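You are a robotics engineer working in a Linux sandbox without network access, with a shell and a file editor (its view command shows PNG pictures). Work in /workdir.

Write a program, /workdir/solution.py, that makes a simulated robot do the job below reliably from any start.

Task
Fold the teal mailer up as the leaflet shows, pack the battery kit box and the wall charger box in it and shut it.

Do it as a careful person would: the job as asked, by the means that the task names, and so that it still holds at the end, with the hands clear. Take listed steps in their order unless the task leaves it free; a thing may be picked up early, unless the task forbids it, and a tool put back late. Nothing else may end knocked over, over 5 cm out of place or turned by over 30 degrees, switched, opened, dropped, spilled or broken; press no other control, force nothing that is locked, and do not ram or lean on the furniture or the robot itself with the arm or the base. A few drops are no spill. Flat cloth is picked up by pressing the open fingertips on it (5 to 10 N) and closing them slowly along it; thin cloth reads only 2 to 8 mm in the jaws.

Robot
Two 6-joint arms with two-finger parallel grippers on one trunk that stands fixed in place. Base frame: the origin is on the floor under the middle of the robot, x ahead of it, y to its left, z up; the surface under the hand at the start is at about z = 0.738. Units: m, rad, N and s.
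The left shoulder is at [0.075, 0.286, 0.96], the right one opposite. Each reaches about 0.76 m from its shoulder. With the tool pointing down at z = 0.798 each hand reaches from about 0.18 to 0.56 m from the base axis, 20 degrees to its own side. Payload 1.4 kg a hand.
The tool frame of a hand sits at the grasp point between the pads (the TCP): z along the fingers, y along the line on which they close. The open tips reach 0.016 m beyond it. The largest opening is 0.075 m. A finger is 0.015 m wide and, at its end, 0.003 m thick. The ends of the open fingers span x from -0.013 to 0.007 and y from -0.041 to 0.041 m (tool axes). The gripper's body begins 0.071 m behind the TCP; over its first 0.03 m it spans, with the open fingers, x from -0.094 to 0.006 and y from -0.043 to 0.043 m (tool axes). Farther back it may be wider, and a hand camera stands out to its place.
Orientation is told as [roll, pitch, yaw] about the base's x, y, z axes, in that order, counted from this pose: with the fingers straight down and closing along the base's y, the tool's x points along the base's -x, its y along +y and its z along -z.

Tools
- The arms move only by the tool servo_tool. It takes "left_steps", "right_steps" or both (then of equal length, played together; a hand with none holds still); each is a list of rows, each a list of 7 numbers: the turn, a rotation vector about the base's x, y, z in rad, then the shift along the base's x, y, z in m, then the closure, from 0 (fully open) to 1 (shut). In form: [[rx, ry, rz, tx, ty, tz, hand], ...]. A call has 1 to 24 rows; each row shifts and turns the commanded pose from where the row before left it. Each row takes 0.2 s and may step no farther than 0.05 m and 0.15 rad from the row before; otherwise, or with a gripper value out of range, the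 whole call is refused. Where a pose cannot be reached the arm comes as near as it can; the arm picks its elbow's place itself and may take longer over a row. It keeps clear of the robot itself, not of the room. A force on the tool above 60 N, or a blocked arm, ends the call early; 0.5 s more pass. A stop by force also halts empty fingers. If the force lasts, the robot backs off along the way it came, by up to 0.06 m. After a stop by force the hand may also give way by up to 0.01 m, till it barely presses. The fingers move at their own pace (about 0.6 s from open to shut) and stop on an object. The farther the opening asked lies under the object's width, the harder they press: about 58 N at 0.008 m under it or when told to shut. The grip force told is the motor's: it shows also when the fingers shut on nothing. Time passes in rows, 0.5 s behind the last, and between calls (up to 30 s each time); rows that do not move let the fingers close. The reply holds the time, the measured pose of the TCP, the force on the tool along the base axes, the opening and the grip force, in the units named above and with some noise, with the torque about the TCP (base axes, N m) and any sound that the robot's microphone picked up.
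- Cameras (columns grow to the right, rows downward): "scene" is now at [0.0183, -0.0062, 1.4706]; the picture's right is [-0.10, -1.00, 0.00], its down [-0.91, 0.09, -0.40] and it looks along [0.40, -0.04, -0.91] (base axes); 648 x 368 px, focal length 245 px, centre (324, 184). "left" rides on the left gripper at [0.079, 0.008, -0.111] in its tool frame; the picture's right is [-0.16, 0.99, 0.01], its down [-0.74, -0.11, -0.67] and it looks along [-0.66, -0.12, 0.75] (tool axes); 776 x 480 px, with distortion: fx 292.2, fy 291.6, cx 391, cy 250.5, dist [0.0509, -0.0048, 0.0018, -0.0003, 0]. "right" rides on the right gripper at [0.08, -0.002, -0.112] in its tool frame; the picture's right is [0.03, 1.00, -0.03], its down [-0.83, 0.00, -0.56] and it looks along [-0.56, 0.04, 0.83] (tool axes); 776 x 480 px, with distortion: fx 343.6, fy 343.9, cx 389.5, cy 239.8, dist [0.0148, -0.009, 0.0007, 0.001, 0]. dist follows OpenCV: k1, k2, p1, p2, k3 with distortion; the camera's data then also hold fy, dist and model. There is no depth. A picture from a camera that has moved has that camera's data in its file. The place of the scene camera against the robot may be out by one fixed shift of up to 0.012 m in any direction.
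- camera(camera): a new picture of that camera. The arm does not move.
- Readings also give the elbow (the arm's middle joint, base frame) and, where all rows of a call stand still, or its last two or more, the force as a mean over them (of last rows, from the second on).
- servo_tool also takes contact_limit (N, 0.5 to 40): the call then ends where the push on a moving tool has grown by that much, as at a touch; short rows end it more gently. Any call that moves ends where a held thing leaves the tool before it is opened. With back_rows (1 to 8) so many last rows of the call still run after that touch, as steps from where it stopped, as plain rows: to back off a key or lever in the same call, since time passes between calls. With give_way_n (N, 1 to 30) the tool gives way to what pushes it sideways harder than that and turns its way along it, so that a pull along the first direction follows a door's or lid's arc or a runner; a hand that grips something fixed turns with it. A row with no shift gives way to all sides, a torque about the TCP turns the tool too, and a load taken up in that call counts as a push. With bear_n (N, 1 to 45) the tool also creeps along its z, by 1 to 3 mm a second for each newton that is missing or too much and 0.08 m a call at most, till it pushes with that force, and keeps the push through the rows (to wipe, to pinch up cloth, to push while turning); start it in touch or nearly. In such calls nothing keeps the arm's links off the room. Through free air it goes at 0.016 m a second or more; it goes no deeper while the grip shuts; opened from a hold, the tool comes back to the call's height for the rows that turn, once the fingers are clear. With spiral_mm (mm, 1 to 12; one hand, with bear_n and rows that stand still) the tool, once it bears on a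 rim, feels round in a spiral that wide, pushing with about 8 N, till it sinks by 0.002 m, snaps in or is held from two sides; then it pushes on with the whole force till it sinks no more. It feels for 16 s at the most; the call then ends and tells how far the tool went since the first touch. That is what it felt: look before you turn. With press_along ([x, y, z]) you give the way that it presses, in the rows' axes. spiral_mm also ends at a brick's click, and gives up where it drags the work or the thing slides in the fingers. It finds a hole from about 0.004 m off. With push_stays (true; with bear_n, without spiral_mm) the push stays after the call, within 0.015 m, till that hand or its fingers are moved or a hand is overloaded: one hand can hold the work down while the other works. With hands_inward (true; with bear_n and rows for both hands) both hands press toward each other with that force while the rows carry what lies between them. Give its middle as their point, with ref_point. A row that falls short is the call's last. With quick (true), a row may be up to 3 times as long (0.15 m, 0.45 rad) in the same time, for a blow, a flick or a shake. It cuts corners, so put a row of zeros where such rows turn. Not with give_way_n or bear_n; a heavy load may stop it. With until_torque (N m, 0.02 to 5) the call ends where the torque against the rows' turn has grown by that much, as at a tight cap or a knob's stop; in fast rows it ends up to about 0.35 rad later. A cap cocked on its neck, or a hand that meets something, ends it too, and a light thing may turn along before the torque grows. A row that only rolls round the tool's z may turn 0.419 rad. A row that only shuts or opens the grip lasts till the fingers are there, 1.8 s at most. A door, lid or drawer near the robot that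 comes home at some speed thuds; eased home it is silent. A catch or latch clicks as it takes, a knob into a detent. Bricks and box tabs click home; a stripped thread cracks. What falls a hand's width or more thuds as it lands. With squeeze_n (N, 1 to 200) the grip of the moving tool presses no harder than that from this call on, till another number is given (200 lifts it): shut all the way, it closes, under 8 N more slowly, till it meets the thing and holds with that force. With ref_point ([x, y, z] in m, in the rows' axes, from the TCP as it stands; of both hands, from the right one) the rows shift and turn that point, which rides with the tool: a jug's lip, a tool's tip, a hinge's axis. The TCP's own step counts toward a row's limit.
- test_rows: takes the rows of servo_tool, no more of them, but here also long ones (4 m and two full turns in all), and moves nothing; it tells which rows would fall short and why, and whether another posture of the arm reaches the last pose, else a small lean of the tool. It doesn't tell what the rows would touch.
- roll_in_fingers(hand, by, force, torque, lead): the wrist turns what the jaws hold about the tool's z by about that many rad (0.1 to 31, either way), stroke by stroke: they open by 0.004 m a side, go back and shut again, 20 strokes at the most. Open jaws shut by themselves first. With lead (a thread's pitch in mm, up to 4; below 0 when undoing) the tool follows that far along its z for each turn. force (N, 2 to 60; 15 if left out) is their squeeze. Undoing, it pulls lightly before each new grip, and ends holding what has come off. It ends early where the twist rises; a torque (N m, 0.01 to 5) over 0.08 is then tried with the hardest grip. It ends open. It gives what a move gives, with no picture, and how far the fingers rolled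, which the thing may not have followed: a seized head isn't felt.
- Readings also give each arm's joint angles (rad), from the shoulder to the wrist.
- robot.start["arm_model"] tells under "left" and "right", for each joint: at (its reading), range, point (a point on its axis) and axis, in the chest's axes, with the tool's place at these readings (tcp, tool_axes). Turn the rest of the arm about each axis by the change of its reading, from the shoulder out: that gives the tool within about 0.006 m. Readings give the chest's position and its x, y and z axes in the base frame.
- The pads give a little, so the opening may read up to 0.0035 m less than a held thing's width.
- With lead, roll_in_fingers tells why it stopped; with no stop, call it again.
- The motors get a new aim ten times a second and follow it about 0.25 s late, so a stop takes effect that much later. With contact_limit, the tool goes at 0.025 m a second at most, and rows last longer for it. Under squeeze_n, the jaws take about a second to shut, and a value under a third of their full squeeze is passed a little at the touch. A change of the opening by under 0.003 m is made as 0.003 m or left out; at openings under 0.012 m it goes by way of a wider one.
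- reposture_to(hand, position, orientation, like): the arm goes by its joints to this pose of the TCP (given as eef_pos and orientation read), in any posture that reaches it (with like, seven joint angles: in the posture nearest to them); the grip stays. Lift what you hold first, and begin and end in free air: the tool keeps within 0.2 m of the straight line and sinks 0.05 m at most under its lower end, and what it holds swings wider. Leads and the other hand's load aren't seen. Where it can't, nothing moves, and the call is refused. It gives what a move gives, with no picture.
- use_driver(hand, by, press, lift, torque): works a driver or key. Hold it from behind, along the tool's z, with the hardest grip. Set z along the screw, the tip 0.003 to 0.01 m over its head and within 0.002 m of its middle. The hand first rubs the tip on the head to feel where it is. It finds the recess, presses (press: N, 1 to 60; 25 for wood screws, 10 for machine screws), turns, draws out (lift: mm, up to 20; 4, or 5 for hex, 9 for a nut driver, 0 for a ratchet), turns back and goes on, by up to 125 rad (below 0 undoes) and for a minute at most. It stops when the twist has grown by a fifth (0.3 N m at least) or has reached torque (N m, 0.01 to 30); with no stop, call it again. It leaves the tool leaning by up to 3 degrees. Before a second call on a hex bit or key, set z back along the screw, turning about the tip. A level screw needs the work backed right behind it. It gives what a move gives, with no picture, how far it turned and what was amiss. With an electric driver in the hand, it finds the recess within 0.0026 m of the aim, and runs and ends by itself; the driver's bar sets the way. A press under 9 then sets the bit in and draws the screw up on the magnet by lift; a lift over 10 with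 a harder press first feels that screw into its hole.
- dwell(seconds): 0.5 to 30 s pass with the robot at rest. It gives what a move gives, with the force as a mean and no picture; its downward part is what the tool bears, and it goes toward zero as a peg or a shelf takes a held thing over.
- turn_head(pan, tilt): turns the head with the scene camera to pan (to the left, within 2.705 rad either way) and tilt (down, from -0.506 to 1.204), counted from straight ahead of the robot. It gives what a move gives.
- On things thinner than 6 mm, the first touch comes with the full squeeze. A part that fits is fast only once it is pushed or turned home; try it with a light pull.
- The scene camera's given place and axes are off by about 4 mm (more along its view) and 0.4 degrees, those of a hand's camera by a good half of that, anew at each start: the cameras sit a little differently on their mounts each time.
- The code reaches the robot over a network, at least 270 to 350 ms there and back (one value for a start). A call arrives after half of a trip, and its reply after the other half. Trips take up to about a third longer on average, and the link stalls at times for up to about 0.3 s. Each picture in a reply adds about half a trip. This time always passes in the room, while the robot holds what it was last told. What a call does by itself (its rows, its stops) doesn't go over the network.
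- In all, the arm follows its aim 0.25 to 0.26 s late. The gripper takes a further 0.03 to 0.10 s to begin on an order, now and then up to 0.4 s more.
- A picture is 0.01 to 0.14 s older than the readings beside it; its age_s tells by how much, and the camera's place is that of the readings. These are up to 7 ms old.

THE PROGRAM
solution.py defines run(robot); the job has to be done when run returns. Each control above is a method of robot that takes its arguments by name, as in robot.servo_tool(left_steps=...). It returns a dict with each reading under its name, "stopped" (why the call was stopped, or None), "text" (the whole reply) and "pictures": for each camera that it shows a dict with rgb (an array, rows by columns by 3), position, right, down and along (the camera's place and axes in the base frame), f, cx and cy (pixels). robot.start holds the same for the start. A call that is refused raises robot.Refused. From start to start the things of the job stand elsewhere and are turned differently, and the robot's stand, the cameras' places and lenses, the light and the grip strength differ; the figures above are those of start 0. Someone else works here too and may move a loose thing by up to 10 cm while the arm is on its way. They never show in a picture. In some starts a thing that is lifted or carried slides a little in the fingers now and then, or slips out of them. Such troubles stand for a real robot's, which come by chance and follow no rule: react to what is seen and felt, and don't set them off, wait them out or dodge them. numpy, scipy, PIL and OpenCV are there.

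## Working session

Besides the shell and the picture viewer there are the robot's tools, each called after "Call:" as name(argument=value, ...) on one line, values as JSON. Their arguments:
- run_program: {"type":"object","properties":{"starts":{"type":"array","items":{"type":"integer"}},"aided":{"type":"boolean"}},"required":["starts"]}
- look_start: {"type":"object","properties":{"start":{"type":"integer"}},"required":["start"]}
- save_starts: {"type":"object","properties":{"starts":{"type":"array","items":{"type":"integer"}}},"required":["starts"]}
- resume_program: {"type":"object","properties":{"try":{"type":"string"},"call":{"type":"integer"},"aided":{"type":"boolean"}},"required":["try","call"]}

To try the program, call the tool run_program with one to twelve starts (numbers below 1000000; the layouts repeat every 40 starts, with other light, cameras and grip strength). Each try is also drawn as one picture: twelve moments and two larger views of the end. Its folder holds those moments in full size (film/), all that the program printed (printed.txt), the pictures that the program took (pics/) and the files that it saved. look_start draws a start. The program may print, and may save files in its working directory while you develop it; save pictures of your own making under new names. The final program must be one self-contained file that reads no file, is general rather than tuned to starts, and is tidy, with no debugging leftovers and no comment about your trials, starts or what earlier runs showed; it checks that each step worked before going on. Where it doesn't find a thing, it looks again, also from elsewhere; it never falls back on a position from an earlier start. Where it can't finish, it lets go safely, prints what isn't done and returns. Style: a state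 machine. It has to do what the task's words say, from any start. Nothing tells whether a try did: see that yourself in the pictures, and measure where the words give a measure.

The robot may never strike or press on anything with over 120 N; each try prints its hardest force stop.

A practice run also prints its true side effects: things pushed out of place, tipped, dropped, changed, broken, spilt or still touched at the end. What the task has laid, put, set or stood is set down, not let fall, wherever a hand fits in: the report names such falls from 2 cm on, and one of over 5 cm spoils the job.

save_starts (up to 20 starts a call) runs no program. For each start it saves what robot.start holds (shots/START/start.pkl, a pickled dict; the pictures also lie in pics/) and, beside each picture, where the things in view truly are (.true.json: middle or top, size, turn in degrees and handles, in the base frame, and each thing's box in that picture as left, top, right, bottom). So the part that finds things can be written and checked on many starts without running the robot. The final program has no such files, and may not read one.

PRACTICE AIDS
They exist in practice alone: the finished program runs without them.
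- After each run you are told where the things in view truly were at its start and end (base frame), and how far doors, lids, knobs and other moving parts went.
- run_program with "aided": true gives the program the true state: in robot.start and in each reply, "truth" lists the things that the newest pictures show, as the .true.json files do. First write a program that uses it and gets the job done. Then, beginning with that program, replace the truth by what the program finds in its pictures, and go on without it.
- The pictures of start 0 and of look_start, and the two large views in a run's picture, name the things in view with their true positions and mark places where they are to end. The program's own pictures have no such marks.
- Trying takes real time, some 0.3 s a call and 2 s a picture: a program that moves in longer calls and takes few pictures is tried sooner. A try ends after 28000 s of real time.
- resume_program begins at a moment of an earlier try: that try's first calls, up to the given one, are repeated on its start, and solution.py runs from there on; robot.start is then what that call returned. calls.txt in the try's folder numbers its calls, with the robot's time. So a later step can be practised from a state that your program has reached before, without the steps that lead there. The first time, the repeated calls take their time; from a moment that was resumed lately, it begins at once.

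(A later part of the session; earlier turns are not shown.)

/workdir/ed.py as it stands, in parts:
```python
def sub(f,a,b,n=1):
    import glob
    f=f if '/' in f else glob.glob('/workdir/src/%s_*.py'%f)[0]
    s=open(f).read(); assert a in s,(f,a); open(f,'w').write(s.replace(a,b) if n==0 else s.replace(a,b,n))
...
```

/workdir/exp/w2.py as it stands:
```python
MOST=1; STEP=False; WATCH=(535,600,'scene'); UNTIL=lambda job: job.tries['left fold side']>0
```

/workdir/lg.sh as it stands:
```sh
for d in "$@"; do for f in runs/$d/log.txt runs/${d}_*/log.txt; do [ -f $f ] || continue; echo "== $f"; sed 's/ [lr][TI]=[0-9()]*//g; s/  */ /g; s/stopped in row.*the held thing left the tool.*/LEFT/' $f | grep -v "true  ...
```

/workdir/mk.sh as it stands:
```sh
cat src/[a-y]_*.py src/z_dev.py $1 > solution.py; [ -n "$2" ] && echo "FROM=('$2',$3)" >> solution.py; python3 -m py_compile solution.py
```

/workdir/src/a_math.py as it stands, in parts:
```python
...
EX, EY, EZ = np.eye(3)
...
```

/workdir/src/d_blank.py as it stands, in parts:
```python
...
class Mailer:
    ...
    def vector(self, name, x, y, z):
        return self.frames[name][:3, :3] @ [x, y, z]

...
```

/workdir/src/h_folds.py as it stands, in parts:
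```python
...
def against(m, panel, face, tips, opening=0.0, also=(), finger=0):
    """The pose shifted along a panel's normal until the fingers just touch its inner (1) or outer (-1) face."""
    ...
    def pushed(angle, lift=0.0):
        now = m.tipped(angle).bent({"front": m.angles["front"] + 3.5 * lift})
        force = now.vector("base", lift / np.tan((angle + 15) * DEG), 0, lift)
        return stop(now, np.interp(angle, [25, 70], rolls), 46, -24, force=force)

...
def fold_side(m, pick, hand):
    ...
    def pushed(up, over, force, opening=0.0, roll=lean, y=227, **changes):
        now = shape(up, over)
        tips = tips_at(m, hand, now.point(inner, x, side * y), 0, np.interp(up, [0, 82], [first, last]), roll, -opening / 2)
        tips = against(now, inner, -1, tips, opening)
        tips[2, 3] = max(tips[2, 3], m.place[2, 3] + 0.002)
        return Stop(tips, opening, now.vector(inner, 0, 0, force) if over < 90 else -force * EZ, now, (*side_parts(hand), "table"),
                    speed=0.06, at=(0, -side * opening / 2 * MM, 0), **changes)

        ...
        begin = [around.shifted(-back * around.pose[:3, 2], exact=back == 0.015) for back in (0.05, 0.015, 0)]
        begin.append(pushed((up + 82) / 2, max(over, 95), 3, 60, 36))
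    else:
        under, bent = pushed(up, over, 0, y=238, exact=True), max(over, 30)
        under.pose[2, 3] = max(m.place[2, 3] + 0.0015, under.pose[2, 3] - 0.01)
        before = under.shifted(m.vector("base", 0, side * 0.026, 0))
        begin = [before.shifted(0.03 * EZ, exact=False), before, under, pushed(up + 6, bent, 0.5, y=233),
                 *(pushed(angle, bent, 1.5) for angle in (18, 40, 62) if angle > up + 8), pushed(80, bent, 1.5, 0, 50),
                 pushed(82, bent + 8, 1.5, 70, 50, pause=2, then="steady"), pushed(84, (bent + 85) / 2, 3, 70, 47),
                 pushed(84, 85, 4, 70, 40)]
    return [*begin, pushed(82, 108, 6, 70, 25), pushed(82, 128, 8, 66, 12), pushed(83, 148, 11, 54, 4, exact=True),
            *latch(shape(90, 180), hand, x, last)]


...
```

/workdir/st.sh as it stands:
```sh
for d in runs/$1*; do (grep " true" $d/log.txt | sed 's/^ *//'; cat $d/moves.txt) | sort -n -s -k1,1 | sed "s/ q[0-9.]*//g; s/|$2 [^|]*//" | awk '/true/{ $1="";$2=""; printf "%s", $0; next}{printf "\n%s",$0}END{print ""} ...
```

```bash
cd /workdir && cat src/i_room.py src/f_vtable.py src/f_ucarton.py; diff <(sed -n '/^def latch/,/^def hold_wall/p' src_bak_093/h_folds.py) /dev/null | cut -c3-
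```

```text
# ---------------------------------------------------------------- where things should lie

WORK_PLACE = np.array([0.425, 0.07, 0.0])
FLAT_PLACE = np.array([0.402, 0.11, 4 * DEG])
WORK_LEEWAY = np.array([0.012, 0.07, 5 * DEG])


def laid_out(points, spots):
    """The points, given in a thing's own frame, for each of its spots (x, y, heading)."""
    x, y, heading = np.asarray(spots).T[..., None]
    u, v, z = np.asarray(points).T
    return np.stack(np.broadcast_arrays(x + u * np.cos(heading) - v * np.sin(heading),
                                        y + u * np.sin(heading) + v * np.cos(heading), z), -1)


def spot_of(thing):
    return np.r_[thing.place[:2, 3], thing.heading]


def all_spots(xs, ys, headings):
    return np.stack(np.meshgrid(xs, ys, np.multiply(headings, DEG)), -1).reshape(-1, 3)


def outline_points(m):
    panel, point = (column[(EDGES[3] > 0) & EDGES[4]][::3] for column in EDGES[:2])
    return np.einsum("nij,nj->ni", m.stack[panel, :3, :3], point) + m.stack[panel, :3, 3]


def awkwardness(m, table, spots):
    """How badly the mailer would lie at each spot for the next folds."""
    def lack(points, wanted):
        return np.maximum(wanted - table.gaps(laid_out(points, spots)).min(1), 0)

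    flat = m.angles["back"] < 16 or m.angles["front"] < 25
    cost = (((spots - (FLAT_PLACE if flat else WORK_PLACE)) / WORK_LEEWAY) ** 2).sum(1)
    if flat:
        # The front edge must lie on the table and leave room for the hand, and nothing may swing up under the robot's deck.
        edge = laid_out([(-0.135, 0.05, 0), (-0.135, -0.05, 0)], spots)
        room = np.minimum(edge[..., 0] - 0.205, sample(table.rim, on_grid(edge)) - 0.015).max(1)
        room = np.minimum(room, laid_out(outline_points(Mailer(np.eye(4))), spots)[..., 0].min(1) - DECK[1, 0] - 0.008)
        cost = np.sqrt(cost) + (np.maximum(-room, 0) / 0.004) ** 2 + (np.maximum(np.abs(spots[:, 1]) - 0.22, 0) / 0.02) ** 2
    else:
        beside = [(u, side * v, table.z + z) for side in (1, -1) for u in (-0.02, 0.05) for v, z in ((0.28, 0), (0.33, 0.005))]
        cost += np.minimum(lack(beside, 0) / 0.005, 2) ** 2
    corners = laid_out([(u, v, 0) for u, v in ((-0.05, 0.1), (-0.05, -0.1), (0, 0.15), (0, -0.15))], spots)
    overhang = np.maximum(-sample(table.rim, on_grid(corners)).min(1), 0)
    across = laid_out([(0, v, 0) for v in np.arange(-0.25, 0.25, 0.01)], spots)
    uneven = sample(table.plain, on_grid(across)).min(1) < 0.005
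    return cost + (lack(outline_points(m.at(0, 0, 0)), table.margin) / 0.004) ** 2 + (overhang / 0.005) ** 2 + uneven


def best_spot(m, table):
    spots = all_spots(np.arange(0.305, 0.45, 0.01), np.arange(-0.2, 0.3, 0.015), range(-48, 49, 4))
    return spots[awkwardness(m, table, spots).argmin()]


def sliding_way(m, table, goal):
    """Poses of the mailer from here to the goal, drawn back towards the robot where it would meet something."""
    start, points = spot_of(m), outline_points(m.at(0, 0, 0))
    way = [m]
    for spot in np.linspace(start, goal, 3 + int(np.linalg.norm((goal - start) * [1, 1, 0.25]) / 0.05))[1:-1]:
        nearer = spot - np.outer(np.arange(0, 0.06, 0.005), EX)
        room = np.minimum(table.gaps(laid_out(points, nearer)).min(1), table.margin)
        way.append(m.at(*nearer[(room + 0.2 * nearer[:, 0]).argmax()]))
    return way + [m.at(*goal)]


def working_zone(m, table):
    """For each cell, how far it lies outside the room that the mailer and the hands will need."""
    way = sliding_way(m, table, best_spot(m, table))
    raised = way[-1].bent({wall: max(m.angles[wall], 42) for wall in ("front", "back")})
    way += sliding_way(raised, table, best_spot(raised, table))
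    beside = [way[-1].point("base", x, side * y) for x, y in ((-170, 200), (-70, 390), (100, 390), (300, 260)) for side in (1, -1)]
    return distance_to(np.any([hull(beside)] + [hull(outline_points(now)) for now in way], 0)) - 0.01


def footprint(carton, margin=0.0):
    return [(x * carton.size[0], y * (carton.size[1] + 2 * margin), 0) for x in (-0.5, 0, 0.5) for y in (-0.5, 0, 0.5)]


def taken(mailer, cartons):
    """For each cell, how far it lies from the mailer and the boxes."""
    return distance_to(np.any([hull(apply(mailer.frames[name], PANELS[name].corners)) for name in NAMES]
                              + [hull(apply(carton.place, footprint(carton))) for carton in cartons], 0))


def crowding(carton, spots, distance, margin=0.0):
    """How far a box at each spot would reach into what a map of distances stands for."""
    return np.maximum(-sample(distance, on_grid(laid_out(footprint(carton, margin), spots))).min(1), 0)


def stretch(hand, spots):
    """How far a box at each spot lies beyond where the hand grips it with ease."""
    x, y = (spots[:, :2] - SHOULDER[hand]).T
    return np.hypot(x, y) - 0.46 - 0.1 * np.cos(spots[:, 2] - np.arctan2(y, x)) ** 2


def parking_spots(carton, hand, table, zone, others):
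    """Places for a box outside the working zone, the best first."""
    spots = all_spots(np.arange(0.22, 0.62, 0.02), SIDE[hand] * np.arange(-0.1, 0.7, 0.02), range(-90, 91, 30))
    x, y = (spots[:, :2] - SHOULDER[hand]).T
    cost = (crowding(carton, spots, zone) / 0.01 + crowding(carton, spots, np.minimum(table.plain - 0.003, others - 0.02), 0.015) / 0.002
            + np.maximum(stretch(hand, spots), 0) / 0.01 + np.abs(np.hypot(x, y) - 0.36) / 0.1
            + np.linalg.norm(spots[:, :2] - WORK_PLACE[:2], axis=1) / 0.15)
    chosen = []
    for _ in range(25):
        chosen.append(spots[cost.argmin()])
        cost[np.abs((spots - chosen[-1]) * [1, 1, 0.1]).max(1) < 0.045] = np.inf
    return [flat_pose(x, y, table.z, heading) for x, y, heading in chosen]


def far_side(carton, hand):
    """The one of a box's four sides that faces away from the arm, in its own axes."""
    return max((EX, -EX, EY, -EY), key=lambda side: (carton.place[:2, :3] @ side) @ unit(carton.place[:2, 3] - SHOULDER[hand])
               + 0.25 * abs(side[1]))


def nearer_spot(carton, hand, table, others):
    """A place that a box can be drawn to by its far side, and where it can be gripped."""
    moves = all_spots(np.arange(-0.2, 0.05, 0.01), np.arange(-0.2, 0.21, 0.01), range(-45, 46, 15))
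    length, start, room = np.hypot(*moves.T[:2]), spot_of(carton), np.minimum(table.plain, others - 0.008)
    askew = 1 + dot(laid_out([far_side(carton, hand)], np.outer(start[2] + moves[:, 2] / 2, EZ))[:, 0, :2], unit(moves[:, :2]))
    cost = (np.maximum(stretch(hand, start + moves), 0) / 0.01 + length / 0.1 + np.abs(moves[:, 2]) * 0.3 / (length + 0.01)
            + sum(crowding(carton, start + u * moves, room) for u in (0.2, 0.4, 0.6, 0.8, 1)) / 0.008 + 10 * (length < 0.03)
            + (askew / 0.08) ** 2)
    x, y, heading = start + moves[cost.argmin()]
    return flat_pose(x, y, table.z, heading)


# ---------------------------------------------------------------- the table

def on_grid(points):
    return (np.asarray(points)[..., :2] - GRID[0, 0])[..., ::-1] / CELL


def distance_to(mask):
    """For each cell of the grid, how far outside the mask it lies in m; below nought inside."""
    outside, inside = (cv2.distanceTransform(part.astype(np.uint8), cv2.DIST_L2, 5) for part in (~mask, mask))
    return np.clip(outside - inside, -200, 200) * CELL


def hull(corners):
    mask = np.zeros(GRID.shape[:2], np.uint8)
    return cv2.fillConvexPoly(mask, cv2.convexHull(np.round(on_grid(corners)).astype(np.int32)), 1) > 0


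class Table:
    """What the head's camera shows round the flat blank, as distances: to the table's rim, the leaflet, other things."""

    def __init__(self, view, mailer, cartons):
        self.margin = 0.012
        self.z = z = mailer.place[2, 3] - HALF_CARD
        shades = np.log(cv2.GaussianBlur(view.image, (0, 0), 0.6) + 15)
        slope = np.hypot(cv2.Sobel(shades, -1, 1, 0), cv2.Sobel(shades, -1, 0, 1)).max(2) / 8
        smooth = distance_to(view.from_above(cv2.medianBlur(slope, 3) < 0.02, z) > 0.5) < -0.007
        light, teal = view.from_above(view.light, z), view.from_above(view.teal, z)
        warmth = view.from_above(shades[..., 0] - shades[..., 2], z)
        blank = distance_to(np.any([hull(apply(mailer.frames[name], PANELS[name].corners)) for name in NAMES], 0))
        known = np.min([blank] + [distance_to(hull(view.on_level(view.project(carton.points(FLANKS)), z))) - 0.01
                                  for carton in cartons], 0)
        beside = smooth & (blank > 0) & (blank < 0.07)
        labels = cv2.connectedComponents((smooth & (known > 0)).astype(np.uint8))[1]
        patches = [labels == k for k in np.unique(labels[(distance_to(labels == 0) > 0.018) & (GRID[..., 0] > 0.19)])]
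        patches = [patch for patch in patches if patch.sum() > 100 and np.median(light[patch]) > 0.8 * np.median(light[beside])
                   and abs(np.median(warmth[patch]) - np.median(warmth[beside])) < 0.15]
        own = np.vstack([GRID[patch] for patch in patches if (patch & beside).any()]
                        + [thing.place[:2, 3] for thing in (mailer, *cartons)])
        tops = [hull(cv2.boxPoints(cv2.minAreaRect(own.astype(np.float32))))] + [hull(GRID[patch]) for patch in patches]
        self.rim = -distance_to(np.maximum.accumulate(distance_to(distance_to(np.any(tops, 0)) < 0.035) < -0.02, 0))
        bare = distance_to(np.any(patches + [known < 0.012], 0))
        things = distance_to(distance_to((bare > 0.015) & (self.rim > 0)) < -0.013) - 0.013
        pictured = distance_to((teal > 0.2) & (blank > 0.02) & (blank < 0.25) & (self.rim > 0.3)) < -0.012
        board = (bare > 0.017) & (distance_to(pictured) < 0.13)
        self.leaflet = distance_to(hull(GRID[board]) if board.any() else board)
        self.things = distance_to((things < 0) & (self.leaflet > 0.02))
        self.plain = np.min([distance_to(bare > 0.012), self.rim, self.leaflet], 0)

    def gaps(self, points):
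        """How far points lie from the low things and from the leaflet, which leans back."""
        height = points[..., 2] - self.z
        low = sample(self.things, on_grid(points))
        leaflet = sample(self.leaflet, on_grid(points[..., :2] - 0.35 * height[..., None] * unit(points[..., :2])))
        return np.minimum(*(np.where(height < top, aside, np.maximum(aside, height - top))
                            for aside, top in ((low, 0.02), (leaflet, 0.28))))

    def gap(self, balls):
        return (self.gaps(balls[None])[0] - balls[:, 3]).min()


# ---------------------------------------------------------------- finding the two boxes

def tint(view, name):
    """How much of a box's own colour, green or orange, each pixel has."""
    r, g, b = np.moveaxis(view.image, 2, 0)
    return np.maximum(g - np.maximum(r, b) if "battery" in name else np.minimum(r - g, 3 * (g - b)), 0)


SQUARE = np.array([(-0.5, -0.5), (0.5, -0.5), (0.5, 0.5), (-0.5, 0.5)])
COLOURED_TOP = [(x, max(y, -0.08), 1) for x, y in SQUARE]
WHITE_TOP = [(x, min(y, -0.08), 1) for x, y in SQUARE]
FLANKS = [[(*a, 0), (*b, 0), (*b, 1), (*a, 1)] for a, b in zip(SQUARE, np.roll(SQUARE, -1, 0))]


def fit_carton(view, guess, mailer):
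    """Fit a box, coloured but for a white strip along its top, to the picture. Gives it and the share left unexplained."""
    frame = view.project(replace(guess, size=guess.size + [0.05, 0.05, 0]).points(FLANKS)).reshape(-1, 2)
    low, high = np.clip([frame.min(0), frame.max(0)], 0, view.size - 1)
    stride = max(1, np.sqrt(np.prod(high - low) / 2500))
    uv = np.stack(np.meshgrid(*map(np.arange, low, high + 1, [stride] * 2)), -1).reshape(-1, 2)
    spots = view.on_level(uv, guess.place[2, 3] + guess.size[2])
    uv = uv[view.shows(uv) & (mailer.hits(view.pose[:3, 3], spots).min(0) > 0)]
    if len(uv) < 100:
        return guess, 1.0
    colour, light = (sample(image, uv[None])[0] for image in (tint(view, guess.name), view.light))
    strong = colour > 0.22 * (light + 20)
    if strong.sum() < 25:
        return guess, 1.0
    level = np.percentile(colour[strong], 60)
    colour = np.clip((colour / level - 0.1) / 0.75, 0, 1)
    bright = np.clip((light / np.percentile(light, 60) - 1.04) / 0.15, 0, 1) * (1 - colour)

    def carton(x):
        return Carton(guess.name, flat_pose(*x[:2], guess.place[2, 3], x[2]), x[3:])

    def misfit(x):
        corners = view.project(carton(x).points([COLOURED_TOP, WHITE_TOP, *FLANKS]))
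        inward = unit(np.roll(corners, -1, 1) - corners)[..., ::-1] * [1, -1]
        facing = dot(inward[:, 0], corners[:, 2] - corners[:, 0]) > 0
        inside = np.clip(0.5 + (inward @ uv.T - dot(inward, corners)[..., None]) / (1.5 + 0.7 * stride), 0, 1)
        top, white, *flanks = np.maximum(inside[:, :2] + inside[:, 2:] - 1, 0).prod(1) * facing[:, None]
        flank = sum(flanks)
        shade = np.clip(flank @ (colour - top) / (flank @ flank + 1), 0.2, 1)
        return np.r_[colour - top - shade * flank, 0.5 * (bright - white * (white @ bright) / (white @ white + 1)),
                     (x[3:] / guess.size - 1) / [0.05, 0.05, 0.03]]

    starts = [np.r_[guess.points([0, y, 0])[:2], guess.heading + turn, guess.size]
              for y, turn in ((0, 0), (-0.2, 0), (0, np.pi), (0.2, np.pi))]
    best = min((least_squares(misfit, x, x_scale=[1, 1, 20, 1, 1, 1], ftol=1e-3, max_nfev=25) for x in starts),
               key=lambda fit: fit.cost)
    return carton(best.x), (best.fun[:len(uv)] ** 2).sum() / (colour @ colour)


def search_carton(view, name, mailer, table):
    """All that the picture shows in full of what may be the box of this name, each with its misfit."""
    size = np.array(CARTONS[name])
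    mask = (tint(view, name) > 0.22 * (view.light + 20)).astype(np.uint8) * view.free
    found = []
    for blob in cv2.findContours(cv2.morphologyEx(mask, cv2.MORPH_CLOSE, np.ones((5, 5))), cv2.RETR_EXTERNAL,
                                 cv2.CHAIN_APPROX_SIMPLE)[0]:
        (x, y), sides, turn = cv2.minAreaRect(view.on_level(blob, table + size[2])[:, :2].astype(np.float32))
        if 0.25 < np.prod(sides) / np.prod(size[:2]) < 2.5 and 0.1 < x < 0.85 and abs(y) < 0.7:
            guess = Carton(name, flat_pose(x, y, table, (turn + 90 * (sides[0] < sides[1])) * DEG), size)
            carton, misfit = fit_carton(view, guess, mailer)
            misfit += 2 * (np.log(carton.size / size) ** 2).sum()
            top = carton.points([(x, y, 1) for x in np.linspace(-0.5, 0.5, 5) for y in (-0.5, 0, 0.5)])
            shown = view.shows(view.project(top)) & (mailer.hits(view.pose[:3, 3], top).min(0) > 0)
            if misfit < 0.4 and shown.mean() > 0.7:
                found.append((misfit + 1 - shown.mean(), carton))
    return found
52d0
def latch(m, hand, x, tilt):
    """Squeeze the doubled wall shut; then one fingertip keeps its foot in place while the palm presses the tabs home."""
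    def stop(z, opening, force=0.0, roll=0.0, **changes):
        tips = tips_at(m, hand, m.point("base", x, SIDE[hand] * (105 - 0.5 * roll), z), 0, tilt, roll)
        return Stop(tips, opening, force * m.vector("base", 0.15, 0, -1), m, (*side_parts(hand), "base", "table", "front"),
                    side_parts(hand), speed=0.05, at=(0.008, 0, -0.087), **changes)

    return [stop(12, 20, 3), stop(12, 0, 3, pause=3, then="ratchet"), stop(13, 12.5, pause=2), stop(7, 12.5, 3, -5),
            stop(6, 12.5, 40, -5, pause=4, then="press_home"), stop(13, 16), stop(14, 44), stop(95, 44)]


def fold_side(m, pick, hand):
    """Stand the side up with shut fingers; then one finger rolls the inner wall over while the other backs the outer."""
    outer, top, inner = side_parts(hand)[:3]
    side, x, first, last, lean = SIDE[hand], pick(12, 8), pick(18, 25), pick(34, 2), pick(55, 8)
    touch = (outer, top, inner, hand + " front ear", hand + " back ear", "table")

    def shape(up, over):
        return m.bent({outer: up, top: (crest := np.interp(over, [0, 45, 90, 145, 180], [0, 20, 55, 78, 85])), inner: over - crest})

    def pushed(up, over, y, force, opening=0.0, roll=lean, **changes):
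        now = shape(up, over)
        tips = tips_at(m, hand, now.point(inner, x, side * y), 0, np.interp(up, [0, 90], [first, last]), roll, -opening / 2)
        tips = against(now, inner, -1, tips, opening)
        tips[2, 3] = max(tips[2, 3], m.place[2, 3] + 0.002)
        return Stop(tips, opening, now.vector(inner, 0, 0, force), now, touch, speed=0.06, **changes)

    def pinched(over, back, front, up=90, **changes):
        now = shape(up, over)
        a, b = now.point(outer, x, side * back, np.interp(over, [115, 145], [-4.5, -1.5])), now.point(inner, x, side * front, -1.5)
        tips = tips_at(m, hand, (a + b) / 2, 0, last, np.arcsin(unit(b - a)[2]) / DEG)
        return Stop(tips, np.linalg.norm(b - a) / MM, -3 * EZ, now, touch, speed=0.05, **changes)

    up, over = m.angles[outer], m.angles[top] + m.angles[inner]
    if over > 60:
        around = pinched(over, 140, 225, up)
        around.force, around.opening = (0, 0, 0), min(around.opening + 10, WIDE)
        begin = [around.shifted(-back * around.pose[:3, 2], exact=back == 0.015) for back in (0.05, 0.015, 0)]
        begin.append(pinched(max(over - 10, 95), 138, 227, (up + 86) / 2))
    else:
        under, bent = pushed(up, over, 238, 0, exact=True), max(over, 30)
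        under.pose[2, 3] = max(m.place[2, 3] + 0.0015, under.pose[2, 3] - 0.01)
        before = under.shifted(m.vector("base", 0, side * 0.026, 0))
        begin = [before.shifted(0.03 * EZ, exact=False), before, under, pushed(up + 6, bent, 233, 0.5),
                 *(pushed(angle, bent, 227, 1.5) for angle in (18, 40, 62) if angle > up + 8), pushed(80, bent, 227, 1.5, 0, 50),
                 pushed(85, bent + 5, 227, 1.5, 70, 50, pause=2, then="steady"), pushed(88, (bent + 80) / 2, 227, 1.5, 70, 47),
                 pushed(89, 80, 227, 2, 70, 42)]
    return [*begin, pinched(105, 135, 230, 86), pinched(125, 131, 235, 86), pinched(140, 127, 240, 88),
            pinched(150, 123, 244, pause=1), *latch(shape(90, 180), hand, x, last)]


def hold_wall(m, pick, hand):
```

```bash
cd /workdir && cat ed.py && python3 - <<'E'
from ed import *
sub('h',"tips = against(now, inner, -1, tips, opening)\n        tips[2, 3]","tips = against(now, inner, -1, tips, opening, finger=-side * (opening > 0))\n        tips[2, 3]")
E
sh mk.sh exp/w2.py 100_start18 526; sh st.sh 106 r | cut -c1-200
```

```text
def sub(f,a,b,n=1):
    import glob
    f=f if '/' in f else glob.glob('/workdir/src/%s_*.py'%f)[0]
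    s=open(f).read(); assert a in s,(f,a); open(f,'w').write(s.replace(a,b) if n==0 else s.replace(a,b,n))
def cut(f,a,b,new=''):
    import glob
    f=f if '/' in f else glob.glob('/workdir/src/%s_*.py'%f)[0]
    s=open(f).read(); i=s.index(a); j=s.index(b,i+1) if b else len(s); open(f,'w').write(s[:i]+new+s[j:])
531 |l 11,265,2 e-0.6,0.1,0.3 F-2,-1,2 p0,0,0 w0.0 
532 |l 10,240,2 e-2.1,0.1,0.7 F1,1,-3 p0,0,0 w0.0 
537 |l 14,116,97 e1.6,-6.8,9.0 F0,-0,4 p-0,-1,-1 w69.9   @467,60,733/3 lFE=88 lBE=87 lO=82 lT=9 lI=29
541 |l 11,84,66 e-1.0,8.6,-3.6 F-0,1,12 p0,0,-11 w54.2   @467,60,733/3 lFE=117 lBE=114 lO=95 lT=12 lI=88
544 |l 26,102,44 e13.5,-3.5,29.9 F-15,3,33 p1,-0,-6 w17.0   @472,58,733/1 B=81 lFE=90 lBE=90 lO=90 lT=35 lI=125
546 |l 30,105,25 e17.8,-0.2,10.9 F-1,-0,10 p1,-0,-6 w8.4   @472,57,733/1 F=82 B=82 lFE=90 lBE=90 lO=90 lT=56 lI=124
548 |l 27,108,9 e15.4,0.4,3.4 F-3,-2,39 p6,-0,-40 w13.7   @471,58,733/1 F=83 B=83 lFE=90 lBE=90 lO=90 lT=59 lI=120
550 |l 27,103,10 e15.8,-0.2,4.4 F-3,-6,36 p7,-0,-48 w17.2   @471,58,733/1 F=83 B=83 lFE=90 lBE=90 lO=90 lT=61 lI=112
552 |l 27,109,9 e15.0,-0.4,2.5 F-10,3,49 p8,-0,-56 w14.1   @471,58,733/1 F=84 B=84 lFE=90 lBE=90 lO=90 lT=69 lI=111
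554 |l 29,102,10 e17.2,0.8,4.3 F-6,-6,47 p9,0,-59 w16.8   @471,58,733/1 F=84 B=84 lFE=90 lBE=90 lO=90 lT=70 lI=109
556 |l 28,109,9 e15.5,-3.6,1.9 F-12,6,54 p9,0,-61 w15.8   @472,57,733/1 F=84 B=84 lFE=91 lBE=91 lO=90 lT=69 lI=110
558 |l 30,103,10 e17.9,-1.2,4.2 F-7,-5,47 p9,0,-58 w17.2   @472,57,733/1 F=84 B=84 lFE=90 lBE=90 lO=90 lT=70 lI=109
560 |l 29,109,9 e16.6,-4.5,2.1 F-12,8,54 p9,0,-60 w16.2   @472,57,733/1 F=84 B=84 lFE=90 lBE=90 lO=90 lT=70 lI=110
562 |l 30,102,10 e18.3,-0.5,4.5 F-7,-4,46 p9,0,-57 w17.0   @472,57,733/1 F=84 B=84 lFE=90 lBE=90 lO=90 lT=70 lI=109
565 |l 8,111,92 e-4.3,5.8,-2.7 F-1,0,-1 p0,0,0 w43.9   @472,57,733/1 lO=53 lT=39 lI=72
```

Call:
resume_program(try="100_start18", call=526, aided=true)

```text
start 18: the program ran to its end; ended at 1169 s after 31 calls; force stops 1, the hardest at 72 N; side effects: post box is still touched; post box left side is still touched; post box left inner is still touched; picture: runs/107_start18/film.png
truly, at the start (base frame, m): teal mailer middle [0.28, 0.157, 0.733], turned -101.0 degrees; battery kit box middle [0.293, -0.167, 0.74], turned 106.0 degrees; teal mailer inside top [0.284, 0.156, 0.735], turned -101.0 degrees; wall charger box middle [0.395, -0.108, 0.745], turned 139.0 degrees; teal mailer back wall middle [0.379, 0.138, 0.733], turned to -0.0 degrees (shut 90.0, open 0.0); teal mailer right inner wall middle [0.239, -0.057, 0.733], turned to 0.0 degrees (shut 90.0, open 0.0); teal mailer front wall middle [0.181, 0.176, 0.733], turned to 0.0 degrees (shut 90.0, open 0.0); teal mailer right wall top middle [0.246, -0.021, 0.733], turned to 0.0 degrees (shut 90.0, open 0.0); teal mailer right back ear middle [0.352, 0.006, 0.733], turned to 0.0 degrees (shut 90.0, open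 0.0); teal mailer left outer wall middle [0.307, 0.297, 0.733], turned to 0.0 degrees (shut 90.0, open 0.0); teal mailer right outer wall middle [0.253, 0.017, 0.733], turned to 0.0 degrees (shut 90.0, open 0.0); camera module middle [0.418, -0.26, 0.749], turned -83.0 degrees; teal mailer left back ear middle [0.403, 0.271, 0.733], turned to 0.0 degrees (shut 90.0, open 0.0); teal mailer left front ear middle [0.208, 0.308, 0.733], turned to -0.0 degrees (shut 90.0, open 0.0); teal mailer left wall top middle [0.314, 0.335, 0.733], turned to 0.0 degrees (shut 90.0, open 0.0); teal mailer right front ear middle [0.157, 0.043, 0.733], turned to -0.0 degrees (shut 90.0, open 0.0)
truly, at the end (base frame, m): teal mailer middle [0.401, 0.056, 0.733], turned -87.0 degrees; battery kit box middle [0.343, -0.437, 0.74], turned -90.0 degrees; teal mailer inside top [0.405, 0.056, 0.735], turned -87.0 degrees; wall charger box middle [0.285, -0.298, 0.745], turned 120.0 degrees; teal mailer left wall top middle [0.395, 0.162, 0.806], turned to -5.0 degrees (shut 90.0, open 0.0); teal mailer left inner wall middle [0.397, 0.132, 0.795], turned to 117.9 degrees (shut 90.0, open 0.0); teal mailer left outer wall middle [0.395, 0.163, 0.768], turned to 91.8 degrees (shut 90.0, open 0.0); teal mailer left back ear middle [0.44, 0.159, 0.772], turned to 97.6 degrees (shut 90.0, open 0.0); teal mailer left front ear middle [0.352, 0.153, 0.771], turned to 100.6 degrees (shut 90.0, open 0.0); teal mailer right front ear middle [0.365, -0.054, 0.771], turned to 84.1 degrees (shut 90.0, open 0.0); teal mailer front wall middle [0.329, 0.052, 0.767], turned to 79.9 degrees (shut 90.0, open 0.0); teal mailer right back ear middle [0.452, -0.051, 0.772], turned to 80.9 degrees (shut 90.0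, open 0.0); teal mailer right outer wall middle [0.409, -0.087, 0.734], turned to 0.6 degrees (shut 90.0, open 0.0); teal mailer back wall middle [0.475, 0.06, 0.767], turned to 78.0 degrees (shut 90.0, open 0.0); teal mailer left lid wing middle [0.487, 0.184, 0.866], turned to 1.5 degrees (shut 90.0, open 0.0); teal mailer right wall top middle [0.412, -0.124, 0.734], turned to -0.2 degrees (shut 90.0, open 0.0)
truly, parts that move: teal mailer back wall turns from 90 (shut) to 0 (open) degrees: -0 at the start, -0 to 78 on the way, 78 at the end; teal mailer right inner wall turns from 90 (shut) to 0 (open) degrees: 0 at the start, 0 to 0.2 on the way, 0.2 at the end; teal mailer front wall turns from 90 (shut) to 0 (open) degrees: 0 at the start, 0 to 79.9 on the way, 79.9 at the end; teal mailer right wall top turns from 90 (shut) to 0 (open) degrees: 0 at the start, -0.2 to 0 on the way, -0.2 at the end; teal mailer right back ear turns from 90 (shut) to 0 (open) degrees: 0 at the start, 0 to 81 on the way, 80.9 at the end; teal mailer left outer wall turns from 90 (shut) to 0 (open) degrees: 0 at the start, 0 to 95.7 on the way, 91.8 at the end; teal mailer right outer wall turns from 90 (shut) to 0 (open) degrees: 0 at the start, 0 to 0.6 on the way, 0.6 at the end; teal mailer left back ear turns from 90 (shut) to 0 (open) degrees: 0 at the start, 0 to 114.8 on the way, 97.6 at the end
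```

```bash
cd /workdir && sh st.sh 107 r | cut -c1-200; sh lg.sh 107 | grep -v true; ls runs/107_start18/pics | head -30; cat mont.py
```

```text
531 |l 11,265,2 e-0.9,-0.3,0.3 F-2,-1,2 p0,0,0 w0.0 
532 |l 10,239,2 e-2.1,-0.2,0.8 F2,2,-3 p0,0,0 w0.0 
537 |l 13,117,96 e1.1,-5.5,7.9 F-0,-0,4 p-0,-1,-1 w69.9   @467,60,733/3 lFE=87 lBE=86 lO=81 lT=10 lI=30
541 |l 12,86,57 e0.4,-25.0,16.0 F-9,2,25 p0,0,-11 w54.2   @467,60,733/3 lFE=118 lBE=115 lO=96 lT=12 lI=88
543 |l 13,86,57 e0.6,-25.0,16.0 F-6,3,27 p0,0,-14 w54.0   @467,60,733/3 lFE=118 lBE=114 lO=96 lT=13 lI=88
545 |l 12,87,56 e-0.3,-24.8,15.0 F-8,5,30 p0,0,-17 w54.0   @467,60,733/3 lFE=117 lBE=114 lO=96 lT=13 lI=88
547 |l 11,87,55 e-1.4,-24.1,13.9 F-7,4,33 p0,0,-20 w54.0   @467,60,733/3 lFE=117 lBE=113 lO=95 lT=14 lI=88
549 |l 11,87,55 e-1.1,-24.8,13.8 F-7,5,35 p0,0,-23 w54.0   @467,60,733/3 lFE=116 lBE=113 lO=95 lT=16 lI=87
551 |l 12,86,55 e-0.7,-25.4,14.0 F-8,6,36 p0,0,-26 w54.0   @467,60,733/3 lFE=115 lBE=112 lO=95 lT=17 lI=87
557 |l 13,88,58 e1.3,-17.5,44.2 F-3,3,6 p1,-0,-6 w41.4 
== runs/107_start18/log.txt
resumed /workdir/runs/100_start18/ck_0526_.pkl
526 PLAN fold_side l[12,18,33,55] r[-12,35,45,26,12] 0s
 [551] left hand out of reach, approached as far as the arm can: row 1 (row 1: the arm would meet the robot's body; s
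 [553] left hand out of reach, approached as far as the arm can: row 1 (row 1: the arm would meet the robot's body; s
 [554] left hand out of reach, approached as far as the arm can: row 1 (row 1: the arm would meet the robot's body; s
 [555] left hand out of reach, approached as far as the arm can: row 1 (row 1: the arm would meet the robot's body; s
 [556] left hand out of reach, approached as far as the arm can: row 1 (row 1: the arm would meet the robot's body; s
 [557] left hand out of reach, approached as far as the arm can: row 1 (row 1: the arm would meet the robot's body; s
 [557] stopped in row 2 (right hand): the force on the tool passed its limit at 72 N (the readings are from after the
In state sides: stopped in row 2 (right hand): the force on the tool passed its limit at 72 N (the readings are from after the stop); the commanded pose is now the measur
END recover 557 real 63 cpu 2
586_scene.json
586_scene.png
588_scene.json
588_scene.png
598_scene.json
598_scene.png
602_scene.json
602_scene.png
604_scene.json
604_scene.png
606_scene.json
606_scene.png
608_scene.json
608_scene.png
610_scene.json
610_scene.png
612_scene.json
612_scene.png
import sys,cv2,numpy as np
def mont(files,out,cols=2,scale=1.0,label=True):
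    ims=[]
    for f in files:
        im=cv2.imread(f) if isinstance(f,str) else f
        if scale!=1: im=cv2.resize(im,None,fx=scale,fy=scale,interpolation=cv2.INTER_AREA if scale<1 else cv2.INTER_CUBIC)
        if label and isinstance(f,str): cv2.putText(im,'/'.join(f.split('/')[-3:])[-40:],(3,12),0,0.4,(0,255,255),1)
        ims.append(im)
    h=max(i.shape[0] for i in ims);w=max(i.shape[1] for i in ims)
    rows=(len(ims)+cols-1)//cols
    M=np.zeros((rows*h,cols*w,3),np.uint8)
    for k,im in enumerate(ims):
        M[k//cols*h:k//cols*h+im.shape[0],k%cols*w:k%cols*w+im.shape[1]]=im
    cv2.imwrite(out,M)
if __name__=='__main__':
    mont(sys.argv[4:],sys.argv[1],int(sys.argv[2]),float(sys.argv[3]))
```

```bash
cd /workdir && python3 - <<'E'
from ed import *
sub('h',"now.vector(inner, 0, 0, force) if over < 90 else -force * EZ","now.vector(inner, 0, 0, force) if force < 2 else m.vector(\"base\", 0, side * 0.15, -1) * force")
sub('h',"""pushed(84, (bent + 85) / 2, 3, 70, 47),
                 pushed(84, 85, 4, 70, 40)]""","""pushed(83, (bent + 85) / 2, 6, 70, 47),
                 pushed(83, 85, 6, 70, 40)]""")
sub('h',"pushed(82, 108, 6, 70, 25), pushed(82, 128, 8, 66, 12), pushed(83, 148, 11, 54, 4, exact=True)","pushed(82, 108, 7, 70, 25), pushed(82, 128, 9, 66, 12), pushed(83, 148, 12, 54, 4)")
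E
echo "MOST=1; STEP=True; WATCH=(533,600,'scene'); UNTIL=lambda job: job.tries['left fold side']>0" > exp/w2.py
sh mk.sh exp/w2.py 100_start18 526; sed -n '/def row_to/,/def learn_lag/p' src/b_arm.py
```

```text
    def row_to(self, q):
        """The aim and opening for a servo row; the aim leads the joints by their lag, so that they come to rest at q."""
        self.way = np.clip(self.way + (q - self.goal_q) / 0.003, -1, 1)
        self.goal_q = q
        lead = (self.lag_terms(q) * self.lag).sum(1) + self.trim + self.lead(q, self.push, self.push_at)
        self.aim_q = np.clip(q + lead, self.low + 0.01, self.high - 0.01)
        return self.chain(self.aim_q)[0], self.opening

    def learn_lag(self):
```

Call:
resume_program(try="100_start18", call=526, aided=true)

```text
start 18: the program ran to its end; ended at 1193 s after 44 calls; force stops 1, the hardest at 63 N; side effects: post box is still touched; post box left side is still touched; post box left inner is still touched; picture: runs/108_start18/film.png
truly, at the start (base frame, m): teal mailer middle [0.28, 0.157, 0.733], turned -101.0 degrees; battery kit box middle [0.293, -0.167, 0.74], turned 106.0 degrees; teal mailer inside top [0.284, 0.156, 0.735], turned -101.0 degrees; wall charger box middle [0.395, -0.108, 0.745], turned 139.0 degrees; teal mailer back wall middle [0.379, 0.138, 0.733], turned to -0.0 degrees (shut 90.0, open 0.0); teal mailer right inner wall middle [0.239, -0.057, 0.733], turned to 0.0 degrees (shut 90.0, open 0.0); teal mailer front wall middle [0.181, 0.176, 0.733], turned to 0.0 degrees (shut 90.0, open 0.0); teal mailer right wall top middle [0.246, -0.021, 0.733], turned to 0.0 degrees (shut 90.0, open 0.0); teal mailer right back ear middle [0.352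, 0.006, 0.733], turned to 0.0 degrees (shut 90.0, open 0.0); teal mailer left outer wall middle [0.307, 0.297, 0.733], turned to 0.0 degrees (shut 90.0, open 0.0); teal mailer right outer wall middle [0.253, 0.017, 0.733], turned to 0.0 degrees (shut 90.0, open 0.0); camera module middle [0.418, -0.26, 0.749], turned -83.0 degrees; teal mailer left back ear middle [0.403, 0.271, 0.733], turned to 0.0 degrees (shut 90.0, open 0.0); teal mailer left front ear middle [0.208, 0.308, 0.733], turned to -0.0 degrees (shut 90.0, open 0.0); teal mailer left wall top middle [0.314, 0.335, 0.733], turned to 0.0 degrees (shut 90.0, open 0.0); teal mailer right front ear middle [0.157, 0.043, 0.733], turned to -0.0 degrees (shut 90.0, open 0.0)
truly, at the end (base frame, m): teal mailer middle [0.404, 0.055, 0.733], turned -88.0 degrees; battery kit box middle [0.343, -0.437, 0.74], turned -90.0 degrees; teal mailer inside top [0.408, 0.055, 0.735], turned -88.0 degrees; wall charger box middle [0.285, -0.298, 0.745], turned 120.0 degrees; teal mailer left wall top middle [0.4, 0.161, 0.806], turned to 3.6 degrees (shut 90.0, open 0.0); teal mailer left inner wall middle [0.401, 0.128, 0.798], turned to 103.7 degrees (shut 90.0, open 0.0); teal mailer left outer wall middle [0.4, 0.162, 0.768], turned to 91.9 degrees (shut 90.0, open 0.0); teal mailer left back ear middle [0.445, 0.147, 0.769], turned to 119.9 degrees (shut 90.0, open 0.0); teal mailer left front ear middle [0.355, 0.155, 0.772], turned to 97.5 degrees (shut 90.0, open 0.0); teal mailer right front ear middle [0.363, -0.054, 0.772], turned to 84.1 degrees (shut 90.0, open 0.0); teal mailer front wall middle [0.33, 0.053, 0.767], turned to 76.8 degrees (shut 90.0, open 0.0); teal mailer right back ear middle [0.448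, -0.053, 0.769], turned to 80.9 degrees (shut 90.0, open 0.0); teal mailer left lid wing middle [0.478, 0.181, 0.868], turned to 1.4 degrees (shut 90.0, open 0.0); teal mailer back wall middle [0.474, 0.058, 0.768], turned to 84.5 degrees (shut 90.0, open 0.0); teal mailer right outer wall middle [0.409, -0.088, 0.733], turned to 0.1 degrees (shut 90.0, open 0.0); teal mailer lid middle [0.482, 0.058, 0.867], turned to 0.7 degrees (shut 90.0, open 0.0)
truly, parts that move: teal mailer back wall turns from 90 (shut) to 0 (open) degrees: -0 at the start, -0 to 84.9 on the way, 84.5 at the end; teal mailer right inner wall turns from 90 (shut) to 0 (open) degrees: 0 at the start, 0 to 0.2 on the way, 0.2 at the end; teal mailer front wall turns from 90 (shut) to 0 (open) degrees: 0 at the start, 0 to 78.5 on the way, 76.8 at the end; teal mailer right wall top turns from 90 (shut) to 0 (open) degrees: 0 at the start, -0.2 to 0 on the way, -0.2 at the end; teal mailer right back ear turns from 90 (shut) to 0 (open) degrees: 0 at the start, 0 to 81 on the way, 80.9 at the end; teal mailer left outer wall turns from 90 (shut) to 0 (open) degrees: 0 at the start, 0 to 94.4 on the way, 91.9 at the end; teal mailer right outer wall turns from 90 (shut) to 0 (open) degrees: 0 at the start, 0 to 0.1 on the way, 0.1 at the end; teal mailer left back ear turns from 90 (shut) to 0 (open) degrees: 0 at the start, 0 to 138.3 on the way, 119.9 at the end
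```

```bash
cd /workdir && sh st.sh 108 r | cut -c1-200; sh lg.sh 108 | grep -v true
```

```text
531 |l 13,266,3 e0.6,0.2,1.2 F-1,-1,1 p0,0,0 w0.0 
535 |l 7,238,2 e-4.6,-1.9,0.1 F1,1,-2 p0,0,0 w0.0   @467,60,733/3 lI=15
540 |l 12,227,35 e-0.5,0.8,-0.1 F0,3,-2 p0,-0,0 w0.0   @467,60,733/3 lO=7 lI=23
542 |l 12,215,54 e-0.0,2.6,1.3 F1,4,-2 p0,-1,1 w0.0   @467,60,733/3 lO=13 lT=9 lI=29
544 |l 12,184,89 e-0.5,-0.4,1.1 F2,3,-0 p-0,-1,1 w0.0   @467,60,733/3 lO=34 lT=12 lI=32
546 |l 10,143,111 e-2.2,-2.9,0.7 F2,2,-1 p-0,-1,-0 w0.0   @467,60,733/3 lO=60 lT=9 lI=28
548 |l 9,107,118 e-3.0,-3.4,1.6 F2,2,-0 p-0,-1,-1 w0.0   @467,60,733/3 lBE=86 lO=79 lT=9 lI=27
550 |l 12,117,93 e-0.2,-5.2,4.9 F0,-0,3 p-0,-1,-1 w69.7   @467,60,733/3 lFE=88 lBE=88 lO=84 lT=8 lI=27
554 |l 9,119,67 e-3.2,10.1,-13.4 F0,0,4 p-0,1,-6 w69.9   @467,60,733/3 lO=69 lT=16 lI=82
556 |l 9,110,55 e-2.9,8.8,-10.3 F-0,1,6 p-0,1,-6 w70.1   @467,60,733/3 lFE=87 lBE=107 lO=81 lT=14 lI=89
558 |l 11,106,58 e-0.9,0.5,1.5 F0,-0,6 p-0,1,-7 w70.1   @467,60,733/3 lFE=89 lBE=122 lO=88 lT=13 lI=89
560 |l 11,98,59 e-0.8,-10.8,9.3 F-5,3,20 p0,1,-9 w67.4   @467,60,733/3 B=83 lFE=110 lBE=137 lO=94 lT=17 lI=84
562 |l 11,94,60 e-0.6,-17.3,18.9 F-10,3,29 p-0,2,-12 w54.2   @467,60,733/3 B=84 lFE=109 lBE=138 lO=94 lT=23 lI=79
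564 |l 10,88,60 e-1.8,-16.9,27.3 F-17,14,34 p1,-0,-6 w38.0   @467,60,733/3 B=85 lFE=103 lBE=134 lO=93 lI=99
566 |l 12,89,61 e-0.4,-15.8,29.7 F-17,11,36 p1,-0,-6 w36.1   @468,59,733/3 B=85 lFE=101 lBE=128 lO=93 lT=-7 lI=112
568 |l 13,91,61 e1.0,-13.8,30.5 F-15,8,33 p1,0,-4 w35.7   @469,59,733/3 B=85 lFE=99 lBE=122 lO=92 lT=-7 lI=114
570 |l 17,88,68 e5.4,-16.7,52.6 F-2,1,3 p1,-0,-6 w37.4 
== runs/108_start18/log.txt
resumed /workdir/runs/100_start18/ck_0526_.pkl
526 PLAN fold_side l[12,18,33,55] r[-12,35,45,26,12] 0s
 [570] stopped in row 3 (left hand): the force on the tool passed its limit at 63 N (the readings are from after the 
In state sides: stopped in row 3 (left hand): the force on the tool passed its limit at 63 N (the readings are from after the stop); the commanded pose is now the measure
END recover 570 real 117 cpu 2
```

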